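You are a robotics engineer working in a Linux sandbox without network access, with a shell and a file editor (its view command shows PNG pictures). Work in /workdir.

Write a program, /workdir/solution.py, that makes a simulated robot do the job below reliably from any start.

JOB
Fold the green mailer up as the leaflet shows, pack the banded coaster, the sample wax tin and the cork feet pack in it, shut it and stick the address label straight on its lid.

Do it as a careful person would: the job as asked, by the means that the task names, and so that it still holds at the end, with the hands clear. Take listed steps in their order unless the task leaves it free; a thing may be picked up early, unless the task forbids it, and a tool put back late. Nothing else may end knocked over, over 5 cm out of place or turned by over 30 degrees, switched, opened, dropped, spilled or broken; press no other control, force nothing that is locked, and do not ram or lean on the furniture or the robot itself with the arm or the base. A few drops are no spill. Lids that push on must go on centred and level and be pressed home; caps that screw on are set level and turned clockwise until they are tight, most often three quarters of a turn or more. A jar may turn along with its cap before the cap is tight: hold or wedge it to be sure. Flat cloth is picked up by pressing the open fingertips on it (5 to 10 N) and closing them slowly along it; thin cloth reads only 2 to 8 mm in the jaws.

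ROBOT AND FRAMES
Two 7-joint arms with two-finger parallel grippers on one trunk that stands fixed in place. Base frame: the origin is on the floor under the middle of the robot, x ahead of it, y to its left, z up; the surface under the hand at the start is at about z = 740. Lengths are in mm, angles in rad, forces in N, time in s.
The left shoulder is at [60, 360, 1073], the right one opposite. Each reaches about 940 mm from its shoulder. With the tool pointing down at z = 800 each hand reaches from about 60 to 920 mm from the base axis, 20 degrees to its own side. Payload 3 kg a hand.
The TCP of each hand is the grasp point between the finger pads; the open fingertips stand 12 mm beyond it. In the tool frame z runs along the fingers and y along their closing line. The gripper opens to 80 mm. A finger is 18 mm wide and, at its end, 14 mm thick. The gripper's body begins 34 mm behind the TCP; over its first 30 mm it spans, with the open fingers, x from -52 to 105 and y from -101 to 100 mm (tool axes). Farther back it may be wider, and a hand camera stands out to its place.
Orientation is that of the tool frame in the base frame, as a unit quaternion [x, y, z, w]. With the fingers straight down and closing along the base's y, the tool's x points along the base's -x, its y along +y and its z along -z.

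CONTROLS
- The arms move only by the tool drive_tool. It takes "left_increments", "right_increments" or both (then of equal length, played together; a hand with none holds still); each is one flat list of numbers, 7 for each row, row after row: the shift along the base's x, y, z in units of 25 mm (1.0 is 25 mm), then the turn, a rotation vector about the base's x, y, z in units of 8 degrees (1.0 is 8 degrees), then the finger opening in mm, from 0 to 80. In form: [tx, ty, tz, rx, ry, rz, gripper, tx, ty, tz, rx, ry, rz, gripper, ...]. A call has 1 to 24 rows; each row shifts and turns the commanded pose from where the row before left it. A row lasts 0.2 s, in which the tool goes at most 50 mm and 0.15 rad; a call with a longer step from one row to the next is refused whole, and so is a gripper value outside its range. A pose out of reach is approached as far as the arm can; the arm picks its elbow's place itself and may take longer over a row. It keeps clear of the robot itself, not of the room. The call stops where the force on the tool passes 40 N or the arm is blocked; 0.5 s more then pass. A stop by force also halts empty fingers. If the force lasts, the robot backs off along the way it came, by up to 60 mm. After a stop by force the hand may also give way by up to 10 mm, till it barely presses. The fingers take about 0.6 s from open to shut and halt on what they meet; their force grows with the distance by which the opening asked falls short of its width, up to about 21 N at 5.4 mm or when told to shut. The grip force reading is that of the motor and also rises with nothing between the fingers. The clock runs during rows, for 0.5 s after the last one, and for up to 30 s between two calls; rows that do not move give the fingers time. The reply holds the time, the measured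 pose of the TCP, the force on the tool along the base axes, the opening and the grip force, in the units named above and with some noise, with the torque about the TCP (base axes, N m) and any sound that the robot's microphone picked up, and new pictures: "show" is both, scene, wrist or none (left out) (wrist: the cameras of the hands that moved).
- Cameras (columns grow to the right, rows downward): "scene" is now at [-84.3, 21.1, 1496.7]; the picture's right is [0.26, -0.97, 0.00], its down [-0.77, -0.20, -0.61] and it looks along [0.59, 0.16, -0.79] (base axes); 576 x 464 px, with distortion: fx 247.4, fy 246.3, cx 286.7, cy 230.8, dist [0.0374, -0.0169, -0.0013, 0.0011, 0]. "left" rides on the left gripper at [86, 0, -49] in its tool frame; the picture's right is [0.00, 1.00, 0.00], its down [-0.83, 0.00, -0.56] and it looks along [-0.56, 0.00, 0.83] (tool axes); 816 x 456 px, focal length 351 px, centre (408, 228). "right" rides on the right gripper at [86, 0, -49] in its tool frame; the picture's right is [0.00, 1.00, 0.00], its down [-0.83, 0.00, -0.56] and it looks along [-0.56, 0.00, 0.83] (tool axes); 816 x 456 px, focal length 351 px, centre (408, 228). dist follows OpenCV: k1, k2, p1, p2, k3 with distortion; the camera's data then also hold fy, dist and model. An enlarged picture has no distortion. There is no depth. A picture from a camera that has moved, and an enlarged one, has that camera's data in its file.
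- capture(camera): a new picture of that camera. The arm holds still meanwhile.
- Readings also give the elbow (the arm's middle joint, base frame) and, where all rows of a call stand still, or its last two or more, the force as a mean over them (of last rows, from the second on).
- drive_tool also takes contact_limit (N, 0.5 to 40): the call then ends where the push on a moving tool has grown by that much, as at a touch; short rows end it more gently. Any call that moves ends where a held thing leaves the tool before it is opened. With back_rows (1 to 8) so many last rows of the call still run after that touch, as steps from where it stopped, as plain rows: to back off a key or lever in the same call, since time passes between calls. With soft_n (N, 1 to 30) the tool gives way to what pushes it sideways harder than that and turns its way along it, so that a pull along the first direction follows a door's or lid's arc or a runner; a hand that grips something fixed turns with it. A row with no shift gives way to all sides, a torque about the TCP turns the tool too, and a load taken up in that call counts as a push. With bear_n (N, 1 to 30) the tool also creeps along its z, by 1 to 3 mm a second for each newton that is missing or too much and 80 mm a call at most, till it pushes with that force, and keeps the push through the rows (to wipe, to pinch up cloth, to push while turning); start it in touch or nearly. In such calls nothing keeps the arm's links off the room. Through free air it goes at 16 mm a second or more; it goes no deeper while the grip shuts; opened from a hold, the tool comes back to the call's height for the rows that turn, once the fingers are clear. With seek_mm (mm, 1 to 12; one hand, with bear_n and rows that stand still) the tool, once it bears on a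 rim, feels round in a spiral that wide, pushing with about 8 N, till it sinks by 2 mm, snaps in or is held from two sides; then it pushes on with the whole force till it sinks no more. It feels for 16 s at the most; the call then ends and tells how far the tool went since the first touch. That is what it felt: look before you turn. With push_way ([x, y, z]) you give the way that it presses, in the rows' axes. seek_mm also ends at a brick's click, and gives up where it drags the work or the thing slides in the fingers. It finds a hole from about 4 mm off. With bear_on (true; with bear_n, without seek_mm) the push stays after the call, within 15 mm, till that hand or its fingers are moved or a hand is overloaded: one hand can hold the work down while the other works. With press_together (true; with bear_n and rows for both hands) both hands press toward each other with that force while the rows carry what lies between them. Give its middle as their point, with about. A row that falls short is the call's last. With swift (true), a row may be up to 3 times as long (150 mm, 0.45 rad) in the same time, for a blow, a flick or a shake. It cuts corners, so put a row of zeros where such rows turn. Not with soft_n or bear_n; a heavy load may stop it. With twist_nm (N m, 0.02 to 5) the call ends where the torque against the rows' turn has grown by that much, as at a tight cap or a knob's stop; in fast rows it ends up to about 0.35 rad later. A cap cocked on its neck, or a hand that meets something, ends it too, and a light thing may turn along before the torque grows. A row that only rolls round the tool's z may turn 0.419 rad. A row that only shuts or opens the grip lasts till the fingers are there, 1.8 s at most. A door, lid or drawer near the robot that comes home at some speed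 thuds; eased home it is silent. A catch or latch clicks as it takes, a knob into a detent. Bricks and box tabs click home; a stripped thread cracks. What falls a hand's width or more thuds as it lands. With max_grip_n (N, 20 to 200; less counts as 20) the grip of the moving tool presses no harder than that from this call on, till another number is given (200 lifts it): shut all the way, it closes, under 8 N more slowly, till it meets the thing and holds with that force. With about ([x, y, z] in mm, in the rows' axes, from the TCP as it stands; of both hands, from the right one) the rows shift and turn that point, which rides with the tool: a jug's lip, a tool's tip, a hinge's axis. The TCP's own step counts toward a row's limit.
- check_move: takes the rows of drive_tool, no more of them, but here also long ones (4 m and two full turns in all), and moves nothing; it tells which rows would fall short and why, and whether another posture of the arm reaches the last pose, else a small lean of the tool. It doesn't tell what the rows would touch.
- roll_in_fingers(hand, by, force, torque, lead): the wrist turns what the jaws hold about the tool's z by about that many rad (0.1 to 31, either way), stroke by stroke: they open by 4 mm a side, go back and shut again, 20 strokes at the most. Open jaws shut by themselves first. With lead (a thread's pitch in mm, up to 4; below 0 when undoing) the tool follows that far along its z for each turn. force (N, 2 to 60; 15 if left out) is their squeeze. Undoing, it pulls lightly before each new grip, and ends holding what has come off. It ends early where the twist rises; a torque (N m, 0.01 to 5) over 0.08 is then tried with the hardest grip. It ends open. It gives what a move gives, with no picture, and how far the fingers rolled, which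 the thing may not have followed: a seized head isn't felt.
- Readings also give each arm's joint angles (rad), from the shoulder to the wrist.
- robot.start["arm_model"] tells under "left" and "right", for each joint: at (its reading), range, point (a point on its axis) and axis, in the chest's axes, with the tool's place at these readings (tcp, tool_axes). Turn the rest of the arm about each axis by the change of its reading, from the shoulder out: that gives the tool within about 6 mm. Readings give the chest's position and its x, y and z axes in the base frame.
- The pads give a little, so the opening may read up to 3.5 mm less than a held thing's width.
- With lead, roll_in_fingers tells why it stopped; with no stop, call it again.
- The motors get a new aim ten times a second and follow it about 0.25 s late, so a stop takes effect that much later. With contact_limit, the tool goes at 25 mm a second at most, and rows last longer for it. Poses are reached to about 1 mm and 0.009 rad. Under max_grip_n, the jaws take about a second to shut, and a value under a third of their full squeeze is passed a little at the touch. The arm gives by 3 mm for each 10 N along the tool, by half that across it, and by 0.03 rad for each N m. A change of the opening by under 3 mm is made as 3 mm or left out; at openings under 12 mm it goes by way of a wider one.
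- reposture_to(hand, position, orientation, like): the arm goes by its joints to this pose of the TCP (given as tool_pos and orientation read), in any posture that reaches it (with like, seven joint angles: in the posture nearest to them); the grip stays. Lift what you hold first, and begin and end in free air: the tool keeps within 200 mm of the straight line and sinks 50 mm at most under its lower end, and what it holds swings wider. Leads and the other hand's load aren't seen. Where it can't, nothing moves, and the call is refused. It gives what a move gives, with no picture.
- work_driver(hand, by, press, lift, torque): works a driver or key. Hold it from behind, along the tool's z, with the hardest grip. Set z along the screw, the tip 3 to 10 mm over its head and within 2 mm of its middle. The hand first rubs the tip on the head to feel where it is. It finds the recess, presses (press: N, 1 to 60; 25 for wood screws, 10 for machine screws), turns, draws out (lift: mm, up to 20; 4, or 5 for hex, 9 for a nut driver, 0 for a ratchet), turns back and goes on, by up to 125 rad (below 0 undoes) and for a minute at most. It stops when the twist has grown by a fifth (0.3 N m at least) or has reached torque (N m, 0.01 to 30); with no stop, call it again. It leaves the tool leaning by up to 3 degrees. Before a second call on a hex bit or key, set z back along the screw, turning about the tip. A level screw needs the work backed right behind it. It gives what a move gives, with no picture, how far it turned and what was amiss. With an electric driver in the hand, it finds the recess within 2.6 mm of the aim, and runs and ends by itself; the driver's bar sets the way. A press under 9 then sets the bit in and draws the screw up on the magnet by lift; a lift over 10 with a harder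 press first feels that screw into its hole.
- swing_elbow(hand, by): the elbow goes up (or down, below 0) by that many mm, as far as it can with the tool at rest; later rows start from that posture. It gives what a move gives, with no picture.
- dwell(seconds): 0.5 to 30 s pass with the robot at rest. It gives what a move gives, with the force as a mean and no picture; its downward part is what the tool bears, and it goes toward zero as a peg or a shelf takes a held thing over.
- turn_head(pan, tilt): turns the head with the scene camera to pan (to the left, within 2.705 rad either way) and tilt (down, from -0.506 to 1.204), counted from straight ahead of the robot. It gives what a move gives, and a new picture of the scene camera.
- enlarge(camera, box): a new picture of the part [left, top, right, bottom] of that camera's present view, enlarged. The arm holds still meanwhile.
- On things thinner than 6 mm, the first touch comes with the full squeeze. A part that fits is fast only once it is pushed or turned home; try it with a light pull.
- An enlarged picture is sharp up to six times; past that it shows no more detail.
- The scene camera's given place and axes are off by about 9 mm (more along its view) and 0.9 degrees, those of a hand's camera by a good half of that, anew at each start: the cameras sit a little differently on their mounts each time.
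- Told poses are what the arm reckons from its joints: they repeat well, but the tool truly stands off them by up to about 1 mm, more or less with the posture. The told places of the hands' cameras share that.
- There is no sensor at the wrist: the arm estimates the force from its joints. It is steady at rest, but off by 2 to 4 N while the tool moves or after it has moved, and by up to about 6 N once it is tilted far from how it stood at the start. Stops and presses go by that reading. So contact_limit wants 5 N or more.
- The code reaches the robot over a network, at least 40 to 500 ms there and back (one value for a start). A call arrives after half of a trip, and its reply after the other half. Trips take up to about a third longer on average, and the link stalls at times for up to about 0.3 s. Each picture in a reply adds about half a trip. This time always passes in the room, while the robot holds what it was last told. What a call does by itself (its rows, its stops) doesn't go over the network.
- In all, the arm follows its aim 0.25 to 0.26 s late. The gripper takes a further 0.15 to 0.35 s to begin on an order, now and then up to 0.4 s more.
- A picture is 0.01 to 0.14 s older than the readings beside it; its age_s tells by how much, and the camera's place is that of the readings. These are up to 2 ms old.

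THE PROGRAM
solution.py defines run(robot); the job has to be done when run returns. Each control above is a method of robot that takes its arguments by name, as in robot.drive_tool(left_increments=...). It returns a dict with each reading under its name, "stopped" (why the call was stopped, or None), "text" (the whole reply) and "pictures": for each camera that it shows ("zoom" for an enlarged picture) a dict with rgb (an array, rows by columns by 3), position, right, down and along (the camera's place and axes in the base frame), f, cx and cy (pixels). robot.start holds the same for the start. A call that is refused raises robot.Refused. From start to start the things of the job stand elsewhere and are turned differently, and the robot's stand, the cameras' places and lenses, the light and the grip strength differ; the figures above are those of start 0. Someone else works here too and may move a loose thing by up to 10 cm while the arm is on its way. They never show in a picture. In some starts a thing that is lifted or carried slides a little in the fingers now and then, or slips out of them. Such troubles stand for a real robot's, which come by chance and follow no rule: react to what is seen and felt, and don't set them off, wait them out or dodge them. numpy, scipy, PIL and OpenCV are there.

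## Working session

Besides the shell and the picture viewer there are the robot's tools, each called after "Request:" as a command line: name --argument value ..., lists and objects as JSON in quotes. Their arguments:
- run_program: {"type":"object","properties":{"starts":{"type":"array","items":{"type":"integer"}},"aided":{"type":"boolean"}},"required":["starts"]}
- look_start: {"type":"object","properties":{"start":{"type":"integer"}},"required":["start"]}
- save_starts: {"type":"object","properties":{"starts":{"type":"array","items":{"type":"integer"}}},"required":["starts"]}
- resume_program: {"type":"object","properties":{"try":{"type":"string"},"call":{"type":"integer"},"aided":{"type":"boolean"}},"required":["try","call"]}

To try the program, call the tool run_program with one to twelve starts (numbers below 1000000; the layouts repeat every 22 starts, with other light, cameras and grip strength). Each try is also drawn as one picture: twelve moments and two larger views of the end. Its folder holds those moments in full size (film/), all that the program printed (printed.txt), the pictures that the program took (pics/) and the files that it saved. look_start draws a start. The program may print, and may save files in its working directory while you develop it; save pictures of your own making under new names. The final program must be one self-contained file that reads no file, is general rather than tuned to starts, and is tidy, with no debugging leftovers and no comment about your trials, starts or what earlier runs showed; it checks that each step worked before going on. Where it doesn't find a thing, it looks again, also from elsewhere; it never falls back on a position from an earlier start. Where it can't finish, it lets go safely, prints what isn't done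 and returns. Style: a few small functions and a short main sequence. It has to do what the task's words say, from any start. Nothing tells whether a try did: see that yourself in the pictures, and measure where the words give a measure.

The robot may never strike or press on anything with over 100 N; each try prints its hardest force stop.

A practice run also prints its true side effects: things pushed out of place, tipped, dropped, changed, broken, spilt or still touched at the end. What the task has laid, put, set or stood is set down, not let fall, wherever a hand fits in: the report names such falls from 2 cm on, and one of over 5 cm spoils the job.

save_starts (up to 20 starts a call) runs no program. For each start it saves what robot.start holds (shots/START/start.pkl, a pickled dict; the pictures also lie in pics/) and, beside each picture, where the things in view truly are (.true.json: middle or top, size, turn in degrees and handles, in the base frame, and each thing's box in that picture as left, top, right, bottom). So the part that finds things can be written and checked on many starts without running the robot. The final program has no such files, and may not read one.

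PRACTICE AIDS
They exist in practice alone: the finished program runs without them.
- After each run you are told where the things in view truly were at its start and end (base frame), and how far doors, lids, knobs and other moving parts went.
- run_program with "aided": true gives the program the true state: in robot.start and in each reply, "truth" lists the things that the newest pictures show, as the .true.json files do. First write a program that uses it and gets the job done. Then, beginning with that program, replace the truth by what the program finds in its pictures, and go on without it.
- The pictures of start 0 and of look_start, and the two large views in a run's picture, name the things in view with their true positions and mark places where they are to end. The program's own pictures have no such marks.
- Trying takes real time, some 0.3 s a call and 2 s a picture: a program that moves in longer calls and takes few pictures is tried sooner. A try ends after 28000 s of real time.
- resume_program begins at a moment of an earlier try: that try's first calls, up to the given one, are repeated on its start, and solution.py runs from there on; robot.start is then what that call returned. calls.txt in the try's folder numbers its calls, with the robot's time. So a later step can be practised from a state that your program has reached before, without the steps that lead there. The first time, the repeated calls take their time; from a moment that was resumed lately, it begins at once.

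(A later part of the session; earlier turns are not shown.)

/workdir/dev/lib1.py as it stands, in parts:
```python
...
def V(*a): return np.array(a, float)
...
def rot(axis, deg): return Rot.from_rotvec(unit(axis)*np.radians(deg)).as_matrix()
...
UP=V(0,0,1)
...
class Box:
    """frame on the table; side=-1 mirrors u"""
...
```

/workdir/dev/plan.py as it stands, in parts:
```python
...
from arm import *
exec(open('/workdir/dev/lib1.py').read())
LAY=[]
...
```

Request:
run_program --starts '[0,23,2,25,4,28,7,30,9,32,11]' --aided true

```text
start 0: the program ran to its end; ended at 61 s after 38 calls; force stops 0; side effects: none; picture: runs/066_start0/film.png
truly, at the start (base frame, mm): green mailer middle [469.0, 180.0, 741.0], turned -64.0 degrees; banded coaster middle [320.0, 432.0, 791.0], turned -90.0 degrees; green mailer inside top [473.0, 182.0, 743.0], turned -64.0 degrees; sample wax tin middle [639.0, 539.0, 748.0], turned -21.0 degrees; cork feet pack middle [426.0, 489.0, 748.0], turned -139.0 degrees; address label middle [408.0, -210.0, 815.0], turned -100.0 degrees; green mailer right outer wall middle [530.0, 57.0, 741.0], turned to 0.0 degrees (shut 90.0, open 0.0); green mailer right front ear middle [440.0, 22.0, 741.0], turned to -0.0 degrees (shut 90.0, open 0.0); green mailer right wall top middle [546.0, 24.0, 741.0], turned to 0.0 degrees (shut 90.0, open 0.0); green mailer left inner wall middle [376.0, 368.0, 741.0], turned to 0.0 degrees (shut 90.0, open 0.0); coaster stand middle [320.0, 432.0, 748.0], turned -54.0 degrees; green mailer right inner wall middle [562.0, -9.0, 741.0], turned to 0.0 degrees (shut 90.0, open 0.0); green mailer left wall top middle [392.0, 336.0, 741.0], turned to 0.0 degrees (shut 90.0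, open 0.0); green mailer left back ear middle [498.0, 338.0, 741.0], turned to 0.0 degrees (shut 90.0, open 0.0); green mailer front wall middle [382.0, 137.0, 741.0], turned to 0.0 degrees (shut 90.0, open 0.0); green mailer left outer wall middle [408.0, 303.0, 741.0], turned to 0.0 degrees (shut 90.0, open 0.0)
truly, at the end (base frame, mm): green mailer middle [469.0, 180.0, 741.0], turned -64.0 degrees; banded coaster middle [320.0, 432.0, 791.0], turned -54.0 degrees; green mailer inside top [473.0, 182.0, 743.0], turned -64.0 degrees; sample wax tin middle [639.0, 539.0, 748.0], turned -21.0 degrees; cork feet pack middle [426.0, 489.0, 748.0], turned -139.0 degrees; address label middle [408.0, -210.0, 815.0], turned -100.0 degrees; coaster stand middle [320.0, 432.0, 748.0], turned -54.0 degrees; rod pad middle [297.0, 850.0, 759.0], turned -90.0 degrees
truly, parts that move: green mailer right outer wall turns from 90 (shut) to 0 (open) degrees: 0 at the start, 0 to 0 on the way, 0 at the end; green mailer right front ear turns from 90 (shut) to 0 (open) degrees: -0 at the start, -0 to -0 on the way, -0 at the end; green mailer right wall top turns from 90 (shut) to 0 (open) degrees: 0 at the start, 0 to 0 on the way, 0 at the end; green mailer left inner wall turns from 90 (shut) to 0 (open) degrees: 0 at the start, 0 to 0 on the way, 0 at the end; green mailer right inner wall turns from 90 (shut) to 0 (open) degrees: 0 at the start, 0 to 0 on the way, 0 at the end; green mailer left wall top turns from 90 (shut) to 0 (open) degrees: 0 at the start, 0 to 0 on the way, 0 at the end; green mailer left back ear turns from 90 (shut) to 0 (open) degrees: 0 at the start, 0 to 0 on the way, 0 at the end; green mailer front wall turns from 90 (shut) to 0 (open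) degrees: 0 at the start, 0 to 0 on the way, 0 at the end

start 23: the program ran to its end; ended at 56 s after 38 calls; force stops 0; side effects: none; picture: runs/066_start23/film.png
truly, at the start (base frame, mm): green mailer middle [410.0, 85.0, 741.0], turned -99.0 degrees; banded coaster middle [322.0, 318.0, 791.0], turned -90.0 degrees; green mailer inside top [414.0, 84.0, 743.0], turned -99.0 degrees; sample wax tin middle [341.0, 425.0, 748.0], turned -175.0 degrees; cork feet pack middle [503.0, 432.0, 748.0], turned 126.0 degrees; address label middle [426.0, -325.0, 815.0], turned -77.0 degrees; green mailer back wall middle [507.0, 70.0, 741.0], turned to -0.0 degrees (shut 90.0, open 0.0); green mailer right back ear middle [485.0, -57.0, 741.0], turned to 0.0 degrees (shut 90.0, open 0.0); green mailer lid middle [601.0, 55.0, 741.0], turned to -0.0 degrees (shut 90.0, open 0.0); green mailer right outer wall middle [389.0, -50.0, 741.0], turned to 0.0 degrees (shut 90.0, open 0.0); green mailer left inner wall middle [443.0, 292.0, 741.0], turned to 0.0 degrees (shut 90.0, open 0.0); green mailer right lid wing middle [584.0, -61.0, 741.0], turned to 0.0 degrees (shut 90.0, open 0.0); green mailer right wall top middle [383.0, -87.0, 741.0], turned to 0.0 degrees (shut 90.0, open 0.0); green mailer left wall top middle [437.0, 257.0, 741.0], turned to 0.0 degrees (shut 90.0, open 0.0); green mailer left back ear middle [525.0, 197.0, 741.0], turned to 0.0 degrees (shut 90.0, open 0.0); green mailer right inner wall middle [378.0, -123.0, 741.0], turned to 0.0 degrees (shut 90.0, open 0.0)
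truly, at the end (base frame, mm): green mailer middle [410.0, 85.0, 741.0], turned -99.0 degrees; banded coaster middle [322.0, 318.0, 791.0], turned -90.0 degrees; green mailer inside top [414.0, 84.0, 743.0], turned -99.0 degrees; sample wax tin middle [341.0, 425.0, 748.0], turned -175.0 degrees; cork feet pack middle [503.0, 432.0, 748.0], turned 126.0 degrees; address label middle [426.0, -325.0, 815.0], turned -77.0 degrees; rod pad middle [297.0, 750.0, 759.0], turned -90.0 degrees; small gauge middle [457.0, 748.0, 768.0], turned -90.0 degrees; nut board middle [387.0, 808.0, 750.0], turned -90.0 degrees
truly, parts that move: green mailer back wall turns from 90 (shut) to 0 (open) degrees: -0 at the start, -0 to -0 on the way, -0 at the end; green mailer right back ear turns from 90 (shut) to 0 (open) degrees: 0 at the start, 0 to 0 on the way, 0 at the end; green mailer lid turns from 90 (shut) to 0 (open) degrees: -0 at the start, -0 to -0 on the way, -0 at the end; green mailer right outer wall turns from 90 (shut) to 0 (open) degrees: 0 at the start, 0 to 0 on the way, 0 at the end; green mailer left inner wall turns from 90 (shut) to 0 (open) degrees: 0 at the start, 0 to 0 on the way, 0 at the end; green mailer right lid wing turns from 90 (shut) to 0 (open) degrees: 0 at the start, 0 to 0 on the way, 0 at the end; green mailer right wall top turns from 90 (shut) to 0 (open) degrees: 0 at the start, 0 to 0 on the way, 0 at the end; green mailer left wall top turns from 90 (shut) to 0 (open) degrees: 0 at the start, 0 to 0 on the way, 0 at the end

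start 2: the program ran to its end; ended at 53 s after 38 calls; force stops 0; side effects: none; picture: runs/066_start2/film.png
truly, at the start (base frame, mm): green mailer middle [491.0, 54.0, 741.0], turned -98.0 degrees; banded coaster middle [525.0, 348.0, 791.0], turned -90.0 degrees; green mailer inside top [495.0, 53.0, 743.0], turned -98.0 degrees; sample wax tin middle [662.0, 256.0, 748.0], turned -100.0 degrees; cork feet pack middle [572.0, 501.0, 748.0], turned 42.0 degrees; address label middle [445.0, -299.0, 815.0], turned -97.0 degrees; coaster stand middle [525.0, 348.0, 748.0], turned -113.0 degrees; green mailer left inner wall middle [520.0, 262.0, 741.0], turned to 0.0 degrees (shut 90.0, open 0.0); green mailer right outer wall middle [471.0, -82.0, 741.0], turned to 0.0 degrees (shut 90.0, open 0.0); green mailer right wall top middle [466.0, -118.0, 741.0], turned to 0.0 degrees (shut 90.0, open 0.0); green mailer left wall top middle [515.0, 226.0, 741.0], turned to 0.0 degrees (shut 90.0, open 0.0); green mailer right back ear middle [568.0, -87.0, 741.0], turned to 0.0 degrees (shut 90.0, open 0.0); green mailer right inner wall middle [461.0, -154.0, 741.0], turned to 0.0 degrees (shut 90.0, open 0.0); green mailer right front ear middle [377.0, -60.0, 741.0], turned to -0.0 degrees (shut 90.0, open 0.0); green mailer left outer wall middle [510.0, 189.0, 741.0], turned to 0.0 degrees (shut 90.0, open 0.0); green mailer back wall middle [587.0, 40.0, 741.0], turned to -0.0 degrees (shut 90.0, open 0.0)
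truly, at the end (base frame, mm): green mailer middle [491.0, 54.0, 741.0], turned -98.0 degrees; banded coaster middle [525.0, 348.0, 791.0], turned -90.0 degrees; green mailer inside top [495.0, 53.0, 743.0], turned -98.0 degrees; sample wax tin middle [662.0, 256.0, 748.0], turned -100.0 degrees; cork feet pack middle [572.0, 501.0, 748.0], turned 42.0 degrees; address label middle [445.0, -299.0, 815.0], turned -97.0 degrees; rod pad middle [397.0, 750.0, 759.0], turned -90.0 degrees
truly, parts that move: green mailer left inner wall turns from 90 (shut) to 0 (open) degrees: 0 at the start, 0 to 0 on the way, 0 at the end; green mailer right outer wall turns from 90 (shut) to 0 (open) degrees: 0 at the start, 0 to 0 on the way, 0 at the end; green mailer right wall top turns from 90 (shut) to 0 (open) degrees: 0 at the start, 0 to 0 on the way, 0 at the end; green mailer left wall top turns from 90 (shut) to 0 (open) degrees: 0 at the start, 0 to 0 on the way, 0 at the end; green mailer right back ear turns from 90 (shut) to 0 (open) degrees: 0 at the start, 0 to 0 on the way, 0 at the end; green mailer right inner wall turns from 90 (shut) to 0 (open) degrees: 0 at the start, 0 to 0 on the way, 0 at the end; green mailer right front ear turns from 90 (shut) to 0 (open) degrees: -0 at the start, -0 to -0 on the way, -0 at the end; green mailer left outer wall turns from 90 (shut) to 0 (open) degrees: 0 at the start, 0 to 0 on the way, 0 at the end

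start 25: the program ran to its end; ended at 57 s after 38 calls; force stops 0; side effects: none; picture: runs/066_start25/film.png
truly, at the start (base frame, mm): green mailer middle [497.0, -46.0, 741.0], turned -65.0 degrees; banded coaster middle [434.0, 243.0, 791.0], turned -90.0 degrees; green mailer inside top [500.0, -44.0, 743.0], turned -65.0 degrees; sample wax tin middle [462.0, 342.0, 748.0], turned -66.0 degrees; cork feet pack middle [631.0, 312.0, 748.0], turned -113.0 degrees; address label middle [555.0, -417.0, 815.0], turned -112.0 degrees; green mailer right inner wall middle [587.0, -236.0, 741.0], turned to 0.0 degrees (shut 90.0, open 0.0); green mailer right wall top middle [571.0, -203.0, 741.0], turned to 0.0 degrees (shut 90.0, open 0.0); green mailer right outer wall middle [555.0, -170.0, 741.0], turned to 0.0 degrees (shut 90.0, open 0.0); green mailer right front ear middle [465.0, -203.0, 741.0], turned to -0.0 degrees (shut 90.0, open 0.0); label feeder middle [579.0, -427.0, 777.0], turned -112.0 degrees; green mailer right back ear middle [639.0, -121.0, 741.0], turned to 0.0 degrees (shut 90.0, open 0.0); coaster stand middle [434.0, 243.0, 748.0], turned -110.0 degrees; mailer leaflet middle [782.0, -448.0, 873.0], turned -90.0 degrees; green mailer front wall middle [409.0, -88.0, 741.0], turned to 0.0 degrees (shut 90.0, open 0.0); green mailer right lid wing middle [723.0, -69.0, 741.0], turned to 0.0 degrees (shut 90.0, open 0.0)
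truly, at the end (base frame, mm): green mailer middle [497.0, -46.0, 741.0], turned -65.0 degrees; banded coaster middle [434.0, 243.0, 791.0], turned -90.0 degrees; green mailer inside top [500.0, -44.0, 743.0], turned -65.0 degrees; sample wax tin middle [462.0, 342.0, 748.0], turned -66.0 degrees; cork feet pack middle [631.0, 312.0, 748.0], turned -113.0 degrees; address label middle [555.0, -417.0, 815.0], turned -112.0 degrees; rod pad middle [397.0, 650.0, 759.0], turned -90.0 degrees; small gauge middle [557.0, 648.0, 768.0], turned -90.0 degrees; nut board middle [487.0, 708.0, 750.0], turned -90.0 degrees
truly, parts that move: green mailer right inner wall turns from 90 (shut) to 0 (open) degrees: 0 at the start, 0 to 0 on the way, 0 at the end; green mailer right wall top turns from 90 (shut) to 0 (open) degrees: 0 at the start, 0 to 0 on the way, 0 at the end; green mailer right outer wall turns from 90 (shut) to 0 (open) degrees: 0 at the start, 0 to 0 on the way, 0 at the end; green mailer right front ear turns from 90 (shut) to 0 (open) degrees: -0 at the start, -0 to -0 on the way, -0 at the end; green mailer right back ear turns from 90 (shut) to 0 (open) degrees: 0 at the start, 0 to 0 on the way, 0 at the end; green mailer front wall turns from 90 (shut) to 0 (open) degrees: 0 at the start, 0 to 0 on the way, 0 at the end; green mailer right lid wing turns from 90 (shut) to 0 (open) degrees: 0 at the start, 0 to 0 on the way, 0 at the end; green mailer back wall turns from 90 (shut) to 0 (open) degrees: -0 at the start, -0 to -0 on the way, -0 at the end

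start 4: the program ran to its end; ended at 53 s after 38 calls; force stops 0; side effects: none; picture: runs/066_start4/film.png
truly, at the start (base frame, mm): green mailer middle [387.0, 52.0, 741.0], turned -81.0 degrees; banded coaster middle [392.0, 388.0, 791.0], turned -90.0 degrees; green mailer inside top [391.0, 53.0, 743.0], turned -81.0 degrees; sample wax tin middle [553.0, 413.0, 748.0], turned 11.0 degrees; cork feet pack middle [515.0, 297.0, 748.0], turned 0.0 degrees; address label middle [443.0, -343.0, 815.0], turned -120.0 degrees; coaster stand middle [392.0, 388.0, 748.0], turned -64.0 degrees; green mailer left inner wall middle [354.0, 259.0, 741.0], turned to 0.0 degrees (shut 90.0, open 0.0); green mailer left wall top middle [359.0, 224.0, 741.0], turned to 0.0 degrees (shut 90.0, open 0.0); green mailer right back ear middle [503.0, -60.0, 741.0], turned to 0.0 degrees (shut 90.0, open 0.0); green mailer right outer wall middle [409.0, -83.0, 741.0], turned to 0.0 degrees (shut 90.0, open 0.0); green mailer right wall top middle [415.0, -120.0, 741.0], turned to 0.0 degrees (shut 90.0, open 0.0); green mailer right inner wall middle [421.0, -156.0, 741.0], turned to 0.0 degrees (shut 90.0, open 0.0); green mailer left outer wall middle [365.0, 187.0, 741.0], turned to 0.0 degrees (shut 90.0, open 0.0); green mailer left back ear middle [462.0, 194.0, 741.0], turned to 0.0 degrees (shut 90.0, open 0.0); green mailer right lid wing middle [598.0, -33.0, 741.0], turned to 0.0 degrees (shut 90.0, open 0.0)
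truly, at the end (base frame, mm): green mailer middle [387.0, 52.0, 741.0], turned -81.0 degrees; banded coaster middle [392.0, 388.0, 791.0], turned -90.0 degrees; green mailer inside top [391.0, 53.0, 743.0], turned -81.0 degrees; sample wax tin middle [553.0, 413.0, 748.0], turned 11.0 degrees; cork feet pack middle [515.0, 297.0, 748.0], turned 0.0 degrees; address label middle [443.0, -343.0, 815.0], turned -120.0 degrees; rod pad middle [297.0, 750.0, 759.0], turned -90.0 degrees; small gauge middle [457.0, 748.0, 768.0], turned -90.0 degrees; nut board middle [387.0, 808.0, 750.0], turned -90.0 degrees; coaster stand middle [392.0, 388.0, 748.0], turned -64.0 degrees
truly, parts that move: green mailer left inner wall turns from 90 (shut) to 0 (open) degrees: 0 at the start, 0 to 0 on the way, 0 at the end; green mailer left wall top turns from 90 (shut) to 0 (open) degrees: 0 at the start, 0 to 0 on the way, 0 at the end; green mailer right back ear turns from 90 (shut) to 0 (open) degrees: 0 at the start, 0 to 0 on the way, 0 at the end; green mailer right outer wall turns from 90 (shut) to 0 (open) degrees: 0 at the start, 0 to 0 on the way, 0 at the end; green mailer right wall top turns from 90 (shut) to 0 (open) degrees: 0 at the start, 0 to 0 on the way, 0 at the end; green mailer right inner wall turns from 90 (shut) to 0 (open) degrees: 0 at the start, 0 to 0 on the way, 0 at the end; green mailer left outer wall turns from 90 (shut) to 0 (open) degrees: 0 at the start, 0 to 0 on the way, 0 at the end; green mailer left back ear turns from 90 (shut) to 0 (open) degrees: 0 at the start, 0 to 0 on the way, 0 at the end

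start 28: the program ran to its end; ended at 61 s after 38 calls; force stops 0; side effects: none; picture: runs/066_start28/film.png
truly, at the start (base frame, mm): green mailer middle [411.0, 77.0, 741.0], turned -110.0 degrees; banded coaster middle [440.0, 392.0, 791.0], turned 0.0 degrees; green mailer inside top [414.0, 76.0, 743.0], turned -110.0 degrees; sample wax tin middle [311.0, 281.0, 748.0], turned 62.0 degrees; cork feet pack middle [729.0, 258.0, 748.0], turned -16.0 degrees; address label middle [445.0, -345.0, 815.0], turned -95.0 degrees; coaster stand middle [440.0, 392.0, 748.0], turned -77.0 degrees; green mailer right lid wing middle [553.0, -99.0, 741.0], turned to 0.0 degrees (shut 90.0, open 0.0); green mailer tuck flap middle [679.0, -21.0, 741.0], turned to -0.0 degrees (shut 90.0, open 0.0); green mailer lid middle [592.0, 11.0, 741.0], turned to -0.0 degrees (shut 90.0, open 0.0); mailer leaflet middle [665.0, -352.0, 873.0], turned -87.0 degrees; green mailer left inner wall middle [483.0, 275.0, 741.0], turned to 0.0 degrees (shut 90.0, open 0.0); green mailer right back ear middle [457.0, -77.0, 741.0], turned to 0.0 degrees (shut 90.0, open 0.0); green mailer left wall top middle [470.0, 241.0, 741.0], turned to 0.0 degrees (shut 90.0, open 0.0); green mailer back wall middle [502.0, 44.0, 741.0], turned to -0.0 degrees (shut 90.0, open 0.0); green mailer left outer wall middle [458.0, 206.0, 741.0], turned to 0.0 degrees (shut 90.0, open 0.0)
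truly, at the end (base frame, mm): green mailer middle [411.0, 77.0, 741.0], turned -110.0 degrees; banded coaster middle [440.0, 392.0, 791.0], turned 0.0 degrees; green mailer inside top [414.0, 76.0, 743.0], turned -110.0 degrees; sample wax tin middle [311.0, 281.0, 748.0], turned 62.0 degrees; cork feet pack middle [729.0, 258.0, 748.0], turned -16.0 degrees; address label middle [445.0, -345.0, 815.0], turned -95.0 degrees; rod pad middle [297.0, 750.0, 759.0], turned -90.0 degrees; small gauge middle [457.0, 748.0, 768.0], turned -90.0 degrees; nut board middle [387.0, 808.0, 750.0], turned -90.0 degrees; coaster stand middle [440.0, 392.0, 748.0], turned -77.0 degrees
truly, parts that move: green mailer right lid wing turns from 90 (shut) to 0 (open) degrees: 0 at the start, 0 to 0 on the way, 0 at the end; green mailer tuck flap turns from 90 (shut) to 0 (open) degrees: -0 at the start, -0 to -0 on the way, -0 at the end; green mailer lid turns from 90 (shut) to 0 (open) degrees: -0 at the start, -0 to -0 on the way, -0 at the end; green mailer left inner wall turns from 90 (shut) to 0 (open) degrees: 0 at the start, 0 to 0 on the way, 0 at the end; green mailer right back ear turns from 90 (shut) to 0 (open) degrees: 0 at the start, 0 to 0 on the way, 0 at the end; green mailer left wall top turns from 90 (shut) to 0 (open) degrees: 0 at the start, 0 to 0 on the way, 0 at the end; green mailer back wall turns from 90 (shut) to 0 (open) degrees: -0 at the start, -0 to -0 on the way, -0 at the end; green mailer left outer wall turns from 90 (shut) to 0 (open) degrees: 0 at the start, 0 to 0 on the way, 0 at the end

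start 7: the program ran to its end; ended at 50 s after 38 calls; force stops 0; side effects: none; picture: runs/066_start7/film.png
truly, at the start (base frame, mm): green mailer middle [489.0, 59.0, 741.0], turned -64.0 degrees; banded coaster middle [512.0, 380.0, 791.0], turned -90.0 degrees; green mailer inside top [492.0, 61.0, 743.0], turned -64.0 degrees; sample wax tin middle [748.0, 360.0, 748.0], turned -171.0 degrees; cork feet pack middle [472.0, 540.0, 748.0], turned 27.0 degrees; address label middle [499.0, -302.0, 815.0], turned -59.0 degrees; green mailer right front ear middle [460.0, -99.0, 741.0], turned to -0.0 degrees (shut 90.0, open 0.0); green mailer right outer wall middle [550.0, -64.0, 741.0], turned to 0.0 degrees (shut 90.0, open 0.0); coaster stand middle [512.0, 380.0, 748.0], turned -91.0 degrees; green mailer right wall top middle [566.0, -97.0, 741.0], turned to 0.0 degrees (shut 90.0, open 0.0); green mailer right inner wall middle [582.0, -129.0, 741.0], turned to 0.0 degrees (shut 90.0, open 0.0); green mailer front wall middle [401.0, 16.0, 741.0], turned to 0.0 degrees (shut 90.0, open 0.0); green mailer right back ear middle [632.0, -13.0, 741.0], turned to 0.0 degrees (shut 90.0, open 0.0); label feeder middle [522.0, -289.0, 777.0], turned -59.0 degrees; green mailer back wall middle [576.0, 102.0, 741.0], turned to -0.0 degrees (shut 90.0, open 0.0); green mailer left lid wing middle [610.0, 250.0, 741.0], turned to 0.0 degrees (shut 90.0, open 0.0)
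truly, at the end (base frame, mm): green mailer middle [489.0, 59.0, 741.0], turned -64.0 degrees; banded coaster middle [512.0, 380.0, 791.0], turned -90.0 degrees; green mailer inside top [492.0, 61.0, 743.0], turned -64.0 degrees; sample wax tin middle [748.0, 360.0, 748.0], turned -171.0 degrees; cork feet pack middle [472.0, 540.0, 748.0], turned 27.0 degrees; address label middle [499.0, -302.0, 815.0], turned -59.0 degrees; rod pad middle [397.0, 800.0, 759.0], turned -90.0 degrees
truly, parts that move: green mailer right front ear turns from 90 (shut) to 0 (open) degrees: -0 at the start, -0 to -0 on the way, -0 at the end; green mailer right outer wall turns from 90 (shut) to 0 (open) degrees: 0 at the start, 0 to 0 on the way, 0 at the end; green mailer right wall top turns from 90 (shut) to 0 (open) degrees: 0 at the start, 0 to 0 on the way, 0 at the end; green mailer right inner wall turns from 90 (shut) to 0 (open) degrees: 0 at the start, 0 to 0 on the way, 0 at the end; green mailer front wall turns from 90 (shut) to 0 (open) degrees: 0 at the start, 0 to 0 on the way, 0 at the end; green mailer right back ear turns from 90 (shut) to 0 (open) degrees: 0 at the start, 0 to 0 on the way, 0 at the end; green mailer back wall turns from 90 (shut) to 0 (open) degrees: -0 at the start, -0 to -0 on the way, -0 at the end; green mailer left lid wing turns from 90 (shut) to 0 (open) degrees: 0 at the start, 0 to 0 on the way, 0 at the end

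start 30: the program ran to its end; ended at 55 s after 38 calls; force stops 0; side effects: none; picture: runs/066_start30/film.png
truly, at the start (base frame, mm): green mailer middle [521.0, -11.0, 741.0], turned -75.0 degrees; banded coaster middle [477.0, 285.0, 791.0], turned 0.0 degrees; green mailer inside top [524.0, -10.0, 743.0], turned -75.0 degrees; sample wax tin middle [613.0, 237.0, 748.0], turned -112.0 degrees; cork feet pack middle [812.0, 240.0, 748.0], turned 109.0 degrees; address label middle [443.0, -394.0, 815.0], turned -124.0 degrees; green mailer right front ear middle [462.0, -161.0, 741.0], turned to -0.0 degrees (shut 90.0, open 0.0); green mailer right outer wall middle [557.0, -143.0, 741.0], turned to 0.0 degrees (shut 90.0, open 0.0); green mailer right wall top middle [567.0, -179.0, 741.0], turned to 0.0 degrees (shut 90.0, open 0.0); coaster stand middle [477.0, 285.0, 748.0], turned -102.0 degrees; green mailer right inner wall middle [577.0, -214.0, 741.0], turned to 0.0 degrees (shut 90.0, open 0.0); green mailer left inner wall middle [464.0, 191.0, 741.0], turned to 0.0 degrees (shut 90.0, open 0.0); green mailer front wall middle [427.0, -37.0, 741.0], turned to 0.0 degrees (shut 90.0, open 0.0); green mailer left wall top middle [474.0, 156.0, 741.0], turned to 0.0 degrees (shut 90.0, open 0.0); green mailer right back ear middle [648.0, -110.0, 741.0], turned to 0.0 degrees (shut 90.0, open 0.0); green mailer left outer wall middle [484.0, 121.0, 741.0], turned to 0.0 degrees (shut 90.0, open 0.0)
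truly, at the end (base frame, mm): green mailer middle [521.0, -11.0, 741.0], turned -75.0 degrees; banded coaster middle [477.0, 285.0, 791.0], turned 0.0 degrees; green mailer inside top [524.0, -10.0, 743.0], turned -75.0 degrees; sample wax tin middle [613.0, 237.0, 748.0], turned -112.0 degrees; cork feet pack middle [812.0, 240.0, 748.0], turned 109.0 degrees; address label middle [443.0, -394.0, 815.0], turned -124.0 degrees; rod pad middle [397.0, 700.0, 759.0], turned -90.0 degrees; label feeder middle [464.0, -408.0, 777.0], turned -124.0 degrees; small gauge middle [557.0, 698.0, 768.0], turned -90.0 degrees; nut board middle [487.0, 758.0, 750.0], turned -90.0 degrees
truly, parts that move: green mailer right front ear turns from 90 (shut) to 0 (open) degrees: -0 at the start, -0 to -0 on the way, -0 at the end; green mailer right outer wall turns from 90 (shut) to 0 (open) degrees: 0 at the start, 0 to 0 on the way, 0 at the end; green mailer right wall top turns from 90 (shut) to 0 (open) degrees: 0 at the start, 0 to 0 on the way, 0 at the end; green mailer right inner wall turns from 90 (shut) to 0 (open) degrees: 0 at the start, 0 to 0 on the way, 0 at the end; green mailer left inner wall turns from 90 (shut) to 0 (open) degrees: 0 at the start, 0 to 0 on the way, 0 at the end; green mailer front wall turns from 90 (shut) to 0 (open) degrees: 0 at the start, 0 to 0 on the way, 0 at the end; green mailer left wall top turns from 90 (shut) to 0 (open) degrees: 0 at the start, 0 to 0 on the way, 0 at the end; green mailer right back ear turns from 90 (shut) to 0 (open) degrees: 0 at the start, 0 to 0 on the way, 0 at the end

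start 9: the program ran to its end; ended at 62 s after 38 calls; force stops 0; side effects: none; picture: runs/066_start9/film.png
truly, at the start (base frame, mm): green mailer middle [404.0, 36.0, 741.0], turned -80.0 degrees; banded coaster middle [400.0, 398.0, 791.0], turned -90.0 degrees; green mailer inside top [408.0, 37.0, 743.0], turned -80.0 degrees; sample wax tin middle [706.0, 224.0, 748.0], turned 0.0 degrees; cork feet pack middle [719.0, 389.0, 748.0], turned 110.0 degrees; address label middle [516.0, -325.0, 815.0], turned -77.0 degrees; green mailer right back ear middle [521.0, -74.0, 741.0], turned to 0.0 degrees (shut 90.0, open 0.0); green mailer right lid wing middle [615.0, -45.0, 741.0], turned to 0.0 degrees (shut 90.0, open 0.0); green mailer left inner wall middle [367.0, 243.0, 741.0], turned to 0.0 degrees (shut 90.0, open 0.0); green mailer left back ear middle [476.0, 180.0, 741.0], turned to 0.0 degrees (shut 90.0, open 0.0); coaster stand middle [400.0, 398.0, 748.0], turned -97.0 degrees; green mailer left wall top middle [374.0, 208.0, 741.0], turned to 0.0 degrees (shut 90.0, open 0.0); green mailer right wall top middle [434.0, -135.0, 741.0], turned to 0.0 degrees (shut 90.0, open 0.0); green mailer right outer wall middle [427.0, -99.0, 741.0], turned to 0.0 degrees (shut 90.0, open 0.0); green mailer right inner wall middle [440.0, -171.0, 741.0], turned to 0.0 degrees (shut 90.0, open 0.0); green mailer left outer wall middle [380.0, 171.0, 741.0], turned to 0.0 degrees (shut 90.0, open 0.0)
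truly, at the end (base frame, mm): green mailer middle [404.0, 36.0, 741.0], turned -80.0 degrees; banded coaster middle [400.0, 398.0, 791.0], turned -90.0 degrees; green mailer inside top [408.0, 37.0, 743.0], turned -80.0 degrees; sample wax tin middle [706.0, 224.0, 748.0], turned 0.0 degrees; cork feet pack middle [719.0, 389.0, 748.0], turned 110.0 degrees; address label middle [516.0, -325.0, 815.0], turned -77.0 degrees; rod pad middle [347.0, 750.0, 759.0], turned -90.0 degrees; small gauge middle [507.0, 748.0, 768.0], turned -90.0 degrees; coaster stand middle [400.0, 398.0, 748.0], turned -97.0 degrees
truly, parts that move: green mailer right back ear turns from 90 (shut) to 0 (open) degrees: 0 at the start, 0 to 0 on the way, 0 at the end; green mailer right lid wing turns from 90 (shut) to 0 (open) degrees: 0 at the start, 0 to 0 on the way, 0 at the end; green mailer left inner wall turns from 90 (shut) to 0 (open) degrees: 0 at the start, 0 to 0 on the way, 0 at the end; green mailer left back ear turns from 90 (shut) to 0 (open) degrees: 0 at the start, 0 to 0 on the way, 0 at the end; green mailer left wall top turns from 90 (shut) to 0 (open) degrees: 0 at the start, 0 to 0 on the way, 0 at the end; green mailer right wall top turns from 90 (shut) to 0 (open) degrees: 0 at the start, 0 to 0 on the way, 0 at the end; green mailer right outer wall turns from 90 (shut) to 0 (open) degrees: 0 at the start, 0 to 0 on the way, 0 at the end; green mailer right inner wall turns from 90 (shut) to 0 (open) degrees: 0 at the start, 0 to 0 on the way, 0 at the end

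start 32: the program ran to its end; ended at 56 s after 38 calls; force stops 0; side effects: none; picture: runs/066_start32/film.png
truly, at the start (base frame, mm): green mailer middle [556.0, -48.0, 741.0], turned -72.0 degrees; banded coaster middle [490.0, 275.0, 791.0], turned -90.0 degrees; green mailer inside top [560.0, -47.0, 743.0], turned -72.0 degrees; sample wax tin middle [720.0, 340.0, 748.0], turned 175.0 degrees; cork feet pack middle [725.0, 265.0, 748.0], turned -153.0 degrees; address label middle [527.0, -386.0, 815.0], turned -78.0 degrees; green mailer right wall top middle [609.0, -214.0, 741.0], turned to 0.0 degrees (shut 90.0, open 0.0); green mailer right outer wall middle [598.0, -179.0, 741.0], turned to 0.0 degrees (shut 90.0, open 0.0); green mailer right inner wall middle [620.0, -248.0, 741.0], turned to 0.0 degrees (shut 90.0, open 0.0); green mailer right back ear middle [687.0, -141.0, 741.0], turned to 0.0 degrees (shut 90.0, open 0.0); green mailer right front ear middle [504.0, -200.0, 741.0], turned to -0.0 degrees (shut 90.0, open 0.0); coaster stand middle [490.0, 275.0, 748.0], turned -84.0 degrees; label feeder middle [552.0, -380.0, 777.0], turned -78.0 degrees; green mailer right lid wing middle [777.0, -100.0, 741.0], turned to 0.0 degrees (shut 90.0, open 0.0); green mailer back wall middle [649.0, -18.0, 741.0], turned to -0.0 degrees (shut 90.0, open 0.0); green mailer left inner wall middle [492.0, 152.0, 741.0], turned to 0.0 degrees (shut 90.0, open 0.0)
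truly, at the end (base frame, mm): green mailer middle [556.0, -48.0, 741.0], turned -72.0 degrees; banded coaster middle [490.0, 275.0, 791.0], turned -90.0 degrees; green mailer inside top [560.0, -47.0, 743.0], turned -72.0 degrees; sample wax tin middle [720.0, 340.0, 748.0], turned 175.0 degrees; cork feet pack middle [725.0, 265.0, 748.0], turned -153.0 degrees; address label middle [527.0, -386.0, 815.0], turned -78.0 degrees; rod pad middle [447.0, 700.0, 759.0], turned -90.0 degrees
truly, parts that move: green mailer right wall top turns from 90 (shut) to 0 (open) degrees: 0 at the start, 0 to 0 on the way, 0 at the end; green mailer right outer wall turns from 90 (shut) to 0 (open) degrees: 0 at the start, 0 to 0 on the way, 0 at the end; green mailer right inner wall turns from 90 (shut) to 0 (open) degrees: 0 at the start, 0 to 0 on the way, 0 at the end; green mailer right back ear turns from 90 (shut) to 0 (open) degrees: 0 at the start, 0 to 0 on the way, 0 at the end; green mailer right front ear turns from 90 (shut) to 0 (open) degrees: -0 at the start, -0 to -0 on the way, -0 at the end; green mailer right lid wing turns from 90 (shut) to 0 (open) degrees: 0 at the start, 0 to 0 on the way, 0 at the end; green mailer back wall turns from 90 (shut) to 0 (open) degrees: -0 at the start, -0 to -0 on the way, -0 at the end; green mailer left inner wall turns from 90 (shut) to 0 (open) degrees: 0 at the start, 0 to 0 on the way, 0 at the end

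start 11: the program ran to its end; ended at 59 s after 38 calls; force stops 0; side effects: none; picture: runs/066_start11/film.png
truly, at the start (base frame, mm): green mailer middle [512.0, -67.0, 741.0], turned -75.0 degrees; banded coaster middle [560.0, 291.0, 791.0], turned -90.0 degrees; green mailer inside top [516.0, -66.0, 743.0], turned -75.0 degrees; sample wax tin middle [700.0, 229.0, 748.0], turned 117.0 degrees; cork feet pack middle [837.0, 168.0, 748.0], turned -4.0 degrees; address label middle [531.0, -405.0, 815.0], turned -114.0 degrees; coaster stand middle [560.0, 291.0, 748.0], turned -66.0 degrees; label feeder middle [555.0, -416.0, 777.0], turned -114.0 degrees; green mailer right inner wall middle [567.0, -270.0, 741.0], turned to 0.0 degrees (shut 90.0, open 0.0); green mailer right wall top middle [557.0, -235.0, 741.0], turned to 0.0 degrees (shut 90.0, open 0.0); green mailer right outer wall middle [548.0, -199.0, 741.0], turned to 0.0 degrees (shut 90.0, open 0.0); green mailer right front ear middle [452.0, -216.0, 741.0], turned to -0.0 degrees (shut 90.0, open 0.0); green mailer left inner wall middle [458.0, 136.0, 741.0], turned to 0.0 degrees (shut 90.0, open 0.0); green mailer left back ear middle [572.0, 83.0, 741.0], turned to 0.0 degrees (shut 90.0, open 0.0); green mailer left lid wing middle [669.0, 97.0, 741.0], turned to 0.0 degrees (shut 90.0, open 0.0); green mailer left wall top middle [467.0, 101.0, 741.0], turned to 0.0 degrees (shut 90.0, open 0.0)
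truly, at the end (base frame, mm): green mailer middle [512.0, -67.0, 741.0], turned -75.0 degrees; banded coaster middle [560.0, 291.0, 791.0], turned -90.0 degrees; green mailer inside top [516.0, -66.0, 743.0], turned -75.0 degrees; sample wax tin middle [700.0, 229.0, 748.0], turned 117.0 degrees; cork feet pack middle [837.0, 168.0, 748.0], turned -4.0 degrees; address label middle [531.0, -405.0, 815.0], turned -114.0 degrees; rod pad middle [447.0, 650.0, 759.0], turned -90.0 degrees
truly, parts that move: green mailer right inner wall turns from 90 (shut) to 0 (open) degrees: 0 at the start, 0 to 0 on the way, 0 at the end; green mailer right wall top turns from 90 (shut) to 0 (open) degrees: 0 at the start, 0 to 0 on the way, 0 at the end; green mailer right outer wall turns from 90 (shut) to 0 (open) degrees: 0 at the start, 0 to 0 on the way, 0 at the end; green mailer right front ear turns from 90 (shut) to 0 (open) degrees: -0 at the start, -0 to -0 on the way, -0 at the end; green mailer left inner wall turns from 90 (shut) to 0 (open) degrees: 0 at the start, 0 to 0 on the way, 0 at the end; green mailer left back ear turns from 90 (shut) to 0 (open) degrees: 0 at the start, 0 to 0 on the way, 0 at the end; green mailer left lid wing turns from 90 (shut) to 0 (open) degrees: 0 at the start, 0 to 0 on the way, 0 at the end; green mailer left wall top turns from 90 (shut) to 0 (open) degrees: 0 at the start, 0 to 0 on the way, 0 at the end
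```

```bash
cd /workdir; cat > dev/data.py <<'EOF'
import pickle,glob,numpy as np,cv2
SURVEY={}
for f in glob.glob('/workdir/runs/06[56]_start*/survey.pkl'):
    SURVEY[int(f.split('start')[1].split('/')[0])%22]=pickle.load(open(f,'rb'))
SURVEY=dict(sorted(SURVEY.items()))
EOF
cat > /tmp/t2.py <<'EOF'
exec(open('/workdir/dev/lib1.py').read()); exec(open('/workdir/dev/data.py').read())
S=np.full((1200,1600,3),255,np.uint8)
half=[(0,-130),(160,-128),(160,-67),(245,-60),(245,60),(160,67),(160,113),(135,126),(92,134),(120,146),(150,188),(150,229),(88,256),(87,317),(0,317)]
out=np.array(half+[(-u,v) for u,v in half[::-1]],float)
for k,d in SURVEY.items():
    T=d['things']; m=T['green mailer']; b=Box(m['centre'],m['yaw']); o=V(k%4*400+210,k//4*400+270)
    px=lambda P:(o+np.array(P)[:,:2]*[0.42,-0.42]).astype(np.int32)
    cv2.polylines(S,[px(out)],True,(0,150,0),1); cv2.putText(S,str(k),(k%4*400+5,k//4*400+30),0,0.8,(0,0,0),2)
    for n,col in (('mailer leaflet',(0,0,0)),('label feeder',(200,0,0)),('address label',(200,150,0)),('coaster stand',(0,100,200)),('sample wax tin',(100,100,100)),('cork feet pack',(0,0,255))):
        t=T.get(n)
        if not t: print(k,'no',n); continue
        a,c=t['size'][:2]; R=rot(UP,t['yaw']); C=[b.M.T@(V(*t['centre'])+R@V(x*a/2,y*c/2,0)-b.c) for x,y in ((-1,-1),(1,-1),(1,1),(-1,1))]
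        cv2.polylines(S,[px(C)],True,col,2)
        if n=='mailer leaflet': print(k,t['centre'],t['yaw'],t['size'],'corner',min(C,key=lambda p:np.hypot(p[0],p[1]))[:2].round(),'wall',round((t['centre'][0]+150-m['centre'][0])))
cv2.imwrite('/workdir/pics/lay.png',S)
EOF
python3 /tmp/t2.py
```

```text
0 [672.0, -260.0, 873.0] -90.0 [420.0, 193.0, 265.0] corner [253.  -5.] wall 353
1 [650.0, -335.0, 873.0] -94.0 [420.0, 193.0, 265.0] corner [176. 188.] wall 390
2 [722.0, -357.0, 873.0] -90.0 [420.0, 193.0, 265.0] corner [180. 161.] wall 381
3 [782.0, -448.0, 873.0] -90.0 [420.0, 193.0, 265.0] corner [254.  90.] wall 435
4 [673.0, -351.0, 873.0] -88.0 [420.0, 193.0, 265.0] corner [223. 149.] wall 436
5 [782.0, -448.0, 873.0] -90.0 [420.0, 193.0, 265.0] corner [179. 101.] wall 405
6 [665.0, -352.0, 873.0] -87.0 [420.0, 193.0, 265.0] corner [161. 215.] wall 404
7 [763.0, -297.0, 873.0] -88.0 [420.0, 193.0, 265.0] corner [209.  87.] wall 424
8 [757.0, -406.0, 873.0] -93.0 [420.0, 193.0, 265.0] corner [213.  99.] wall 386
9 [732.0, -348.0, 873.0] -90.0 [420.0, 193.0, 265.0] corner [212. 198.] wall 478
10 [832.0, -398.0, 873.0] -90.0 [420.0, 193.0, 265.0] corner [189. 127.] wall 426
11 [829.0, -447.0, 873.0] -90.0 [420.0, 193.0, 265.0] corner [221. 169.] wall 467
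```

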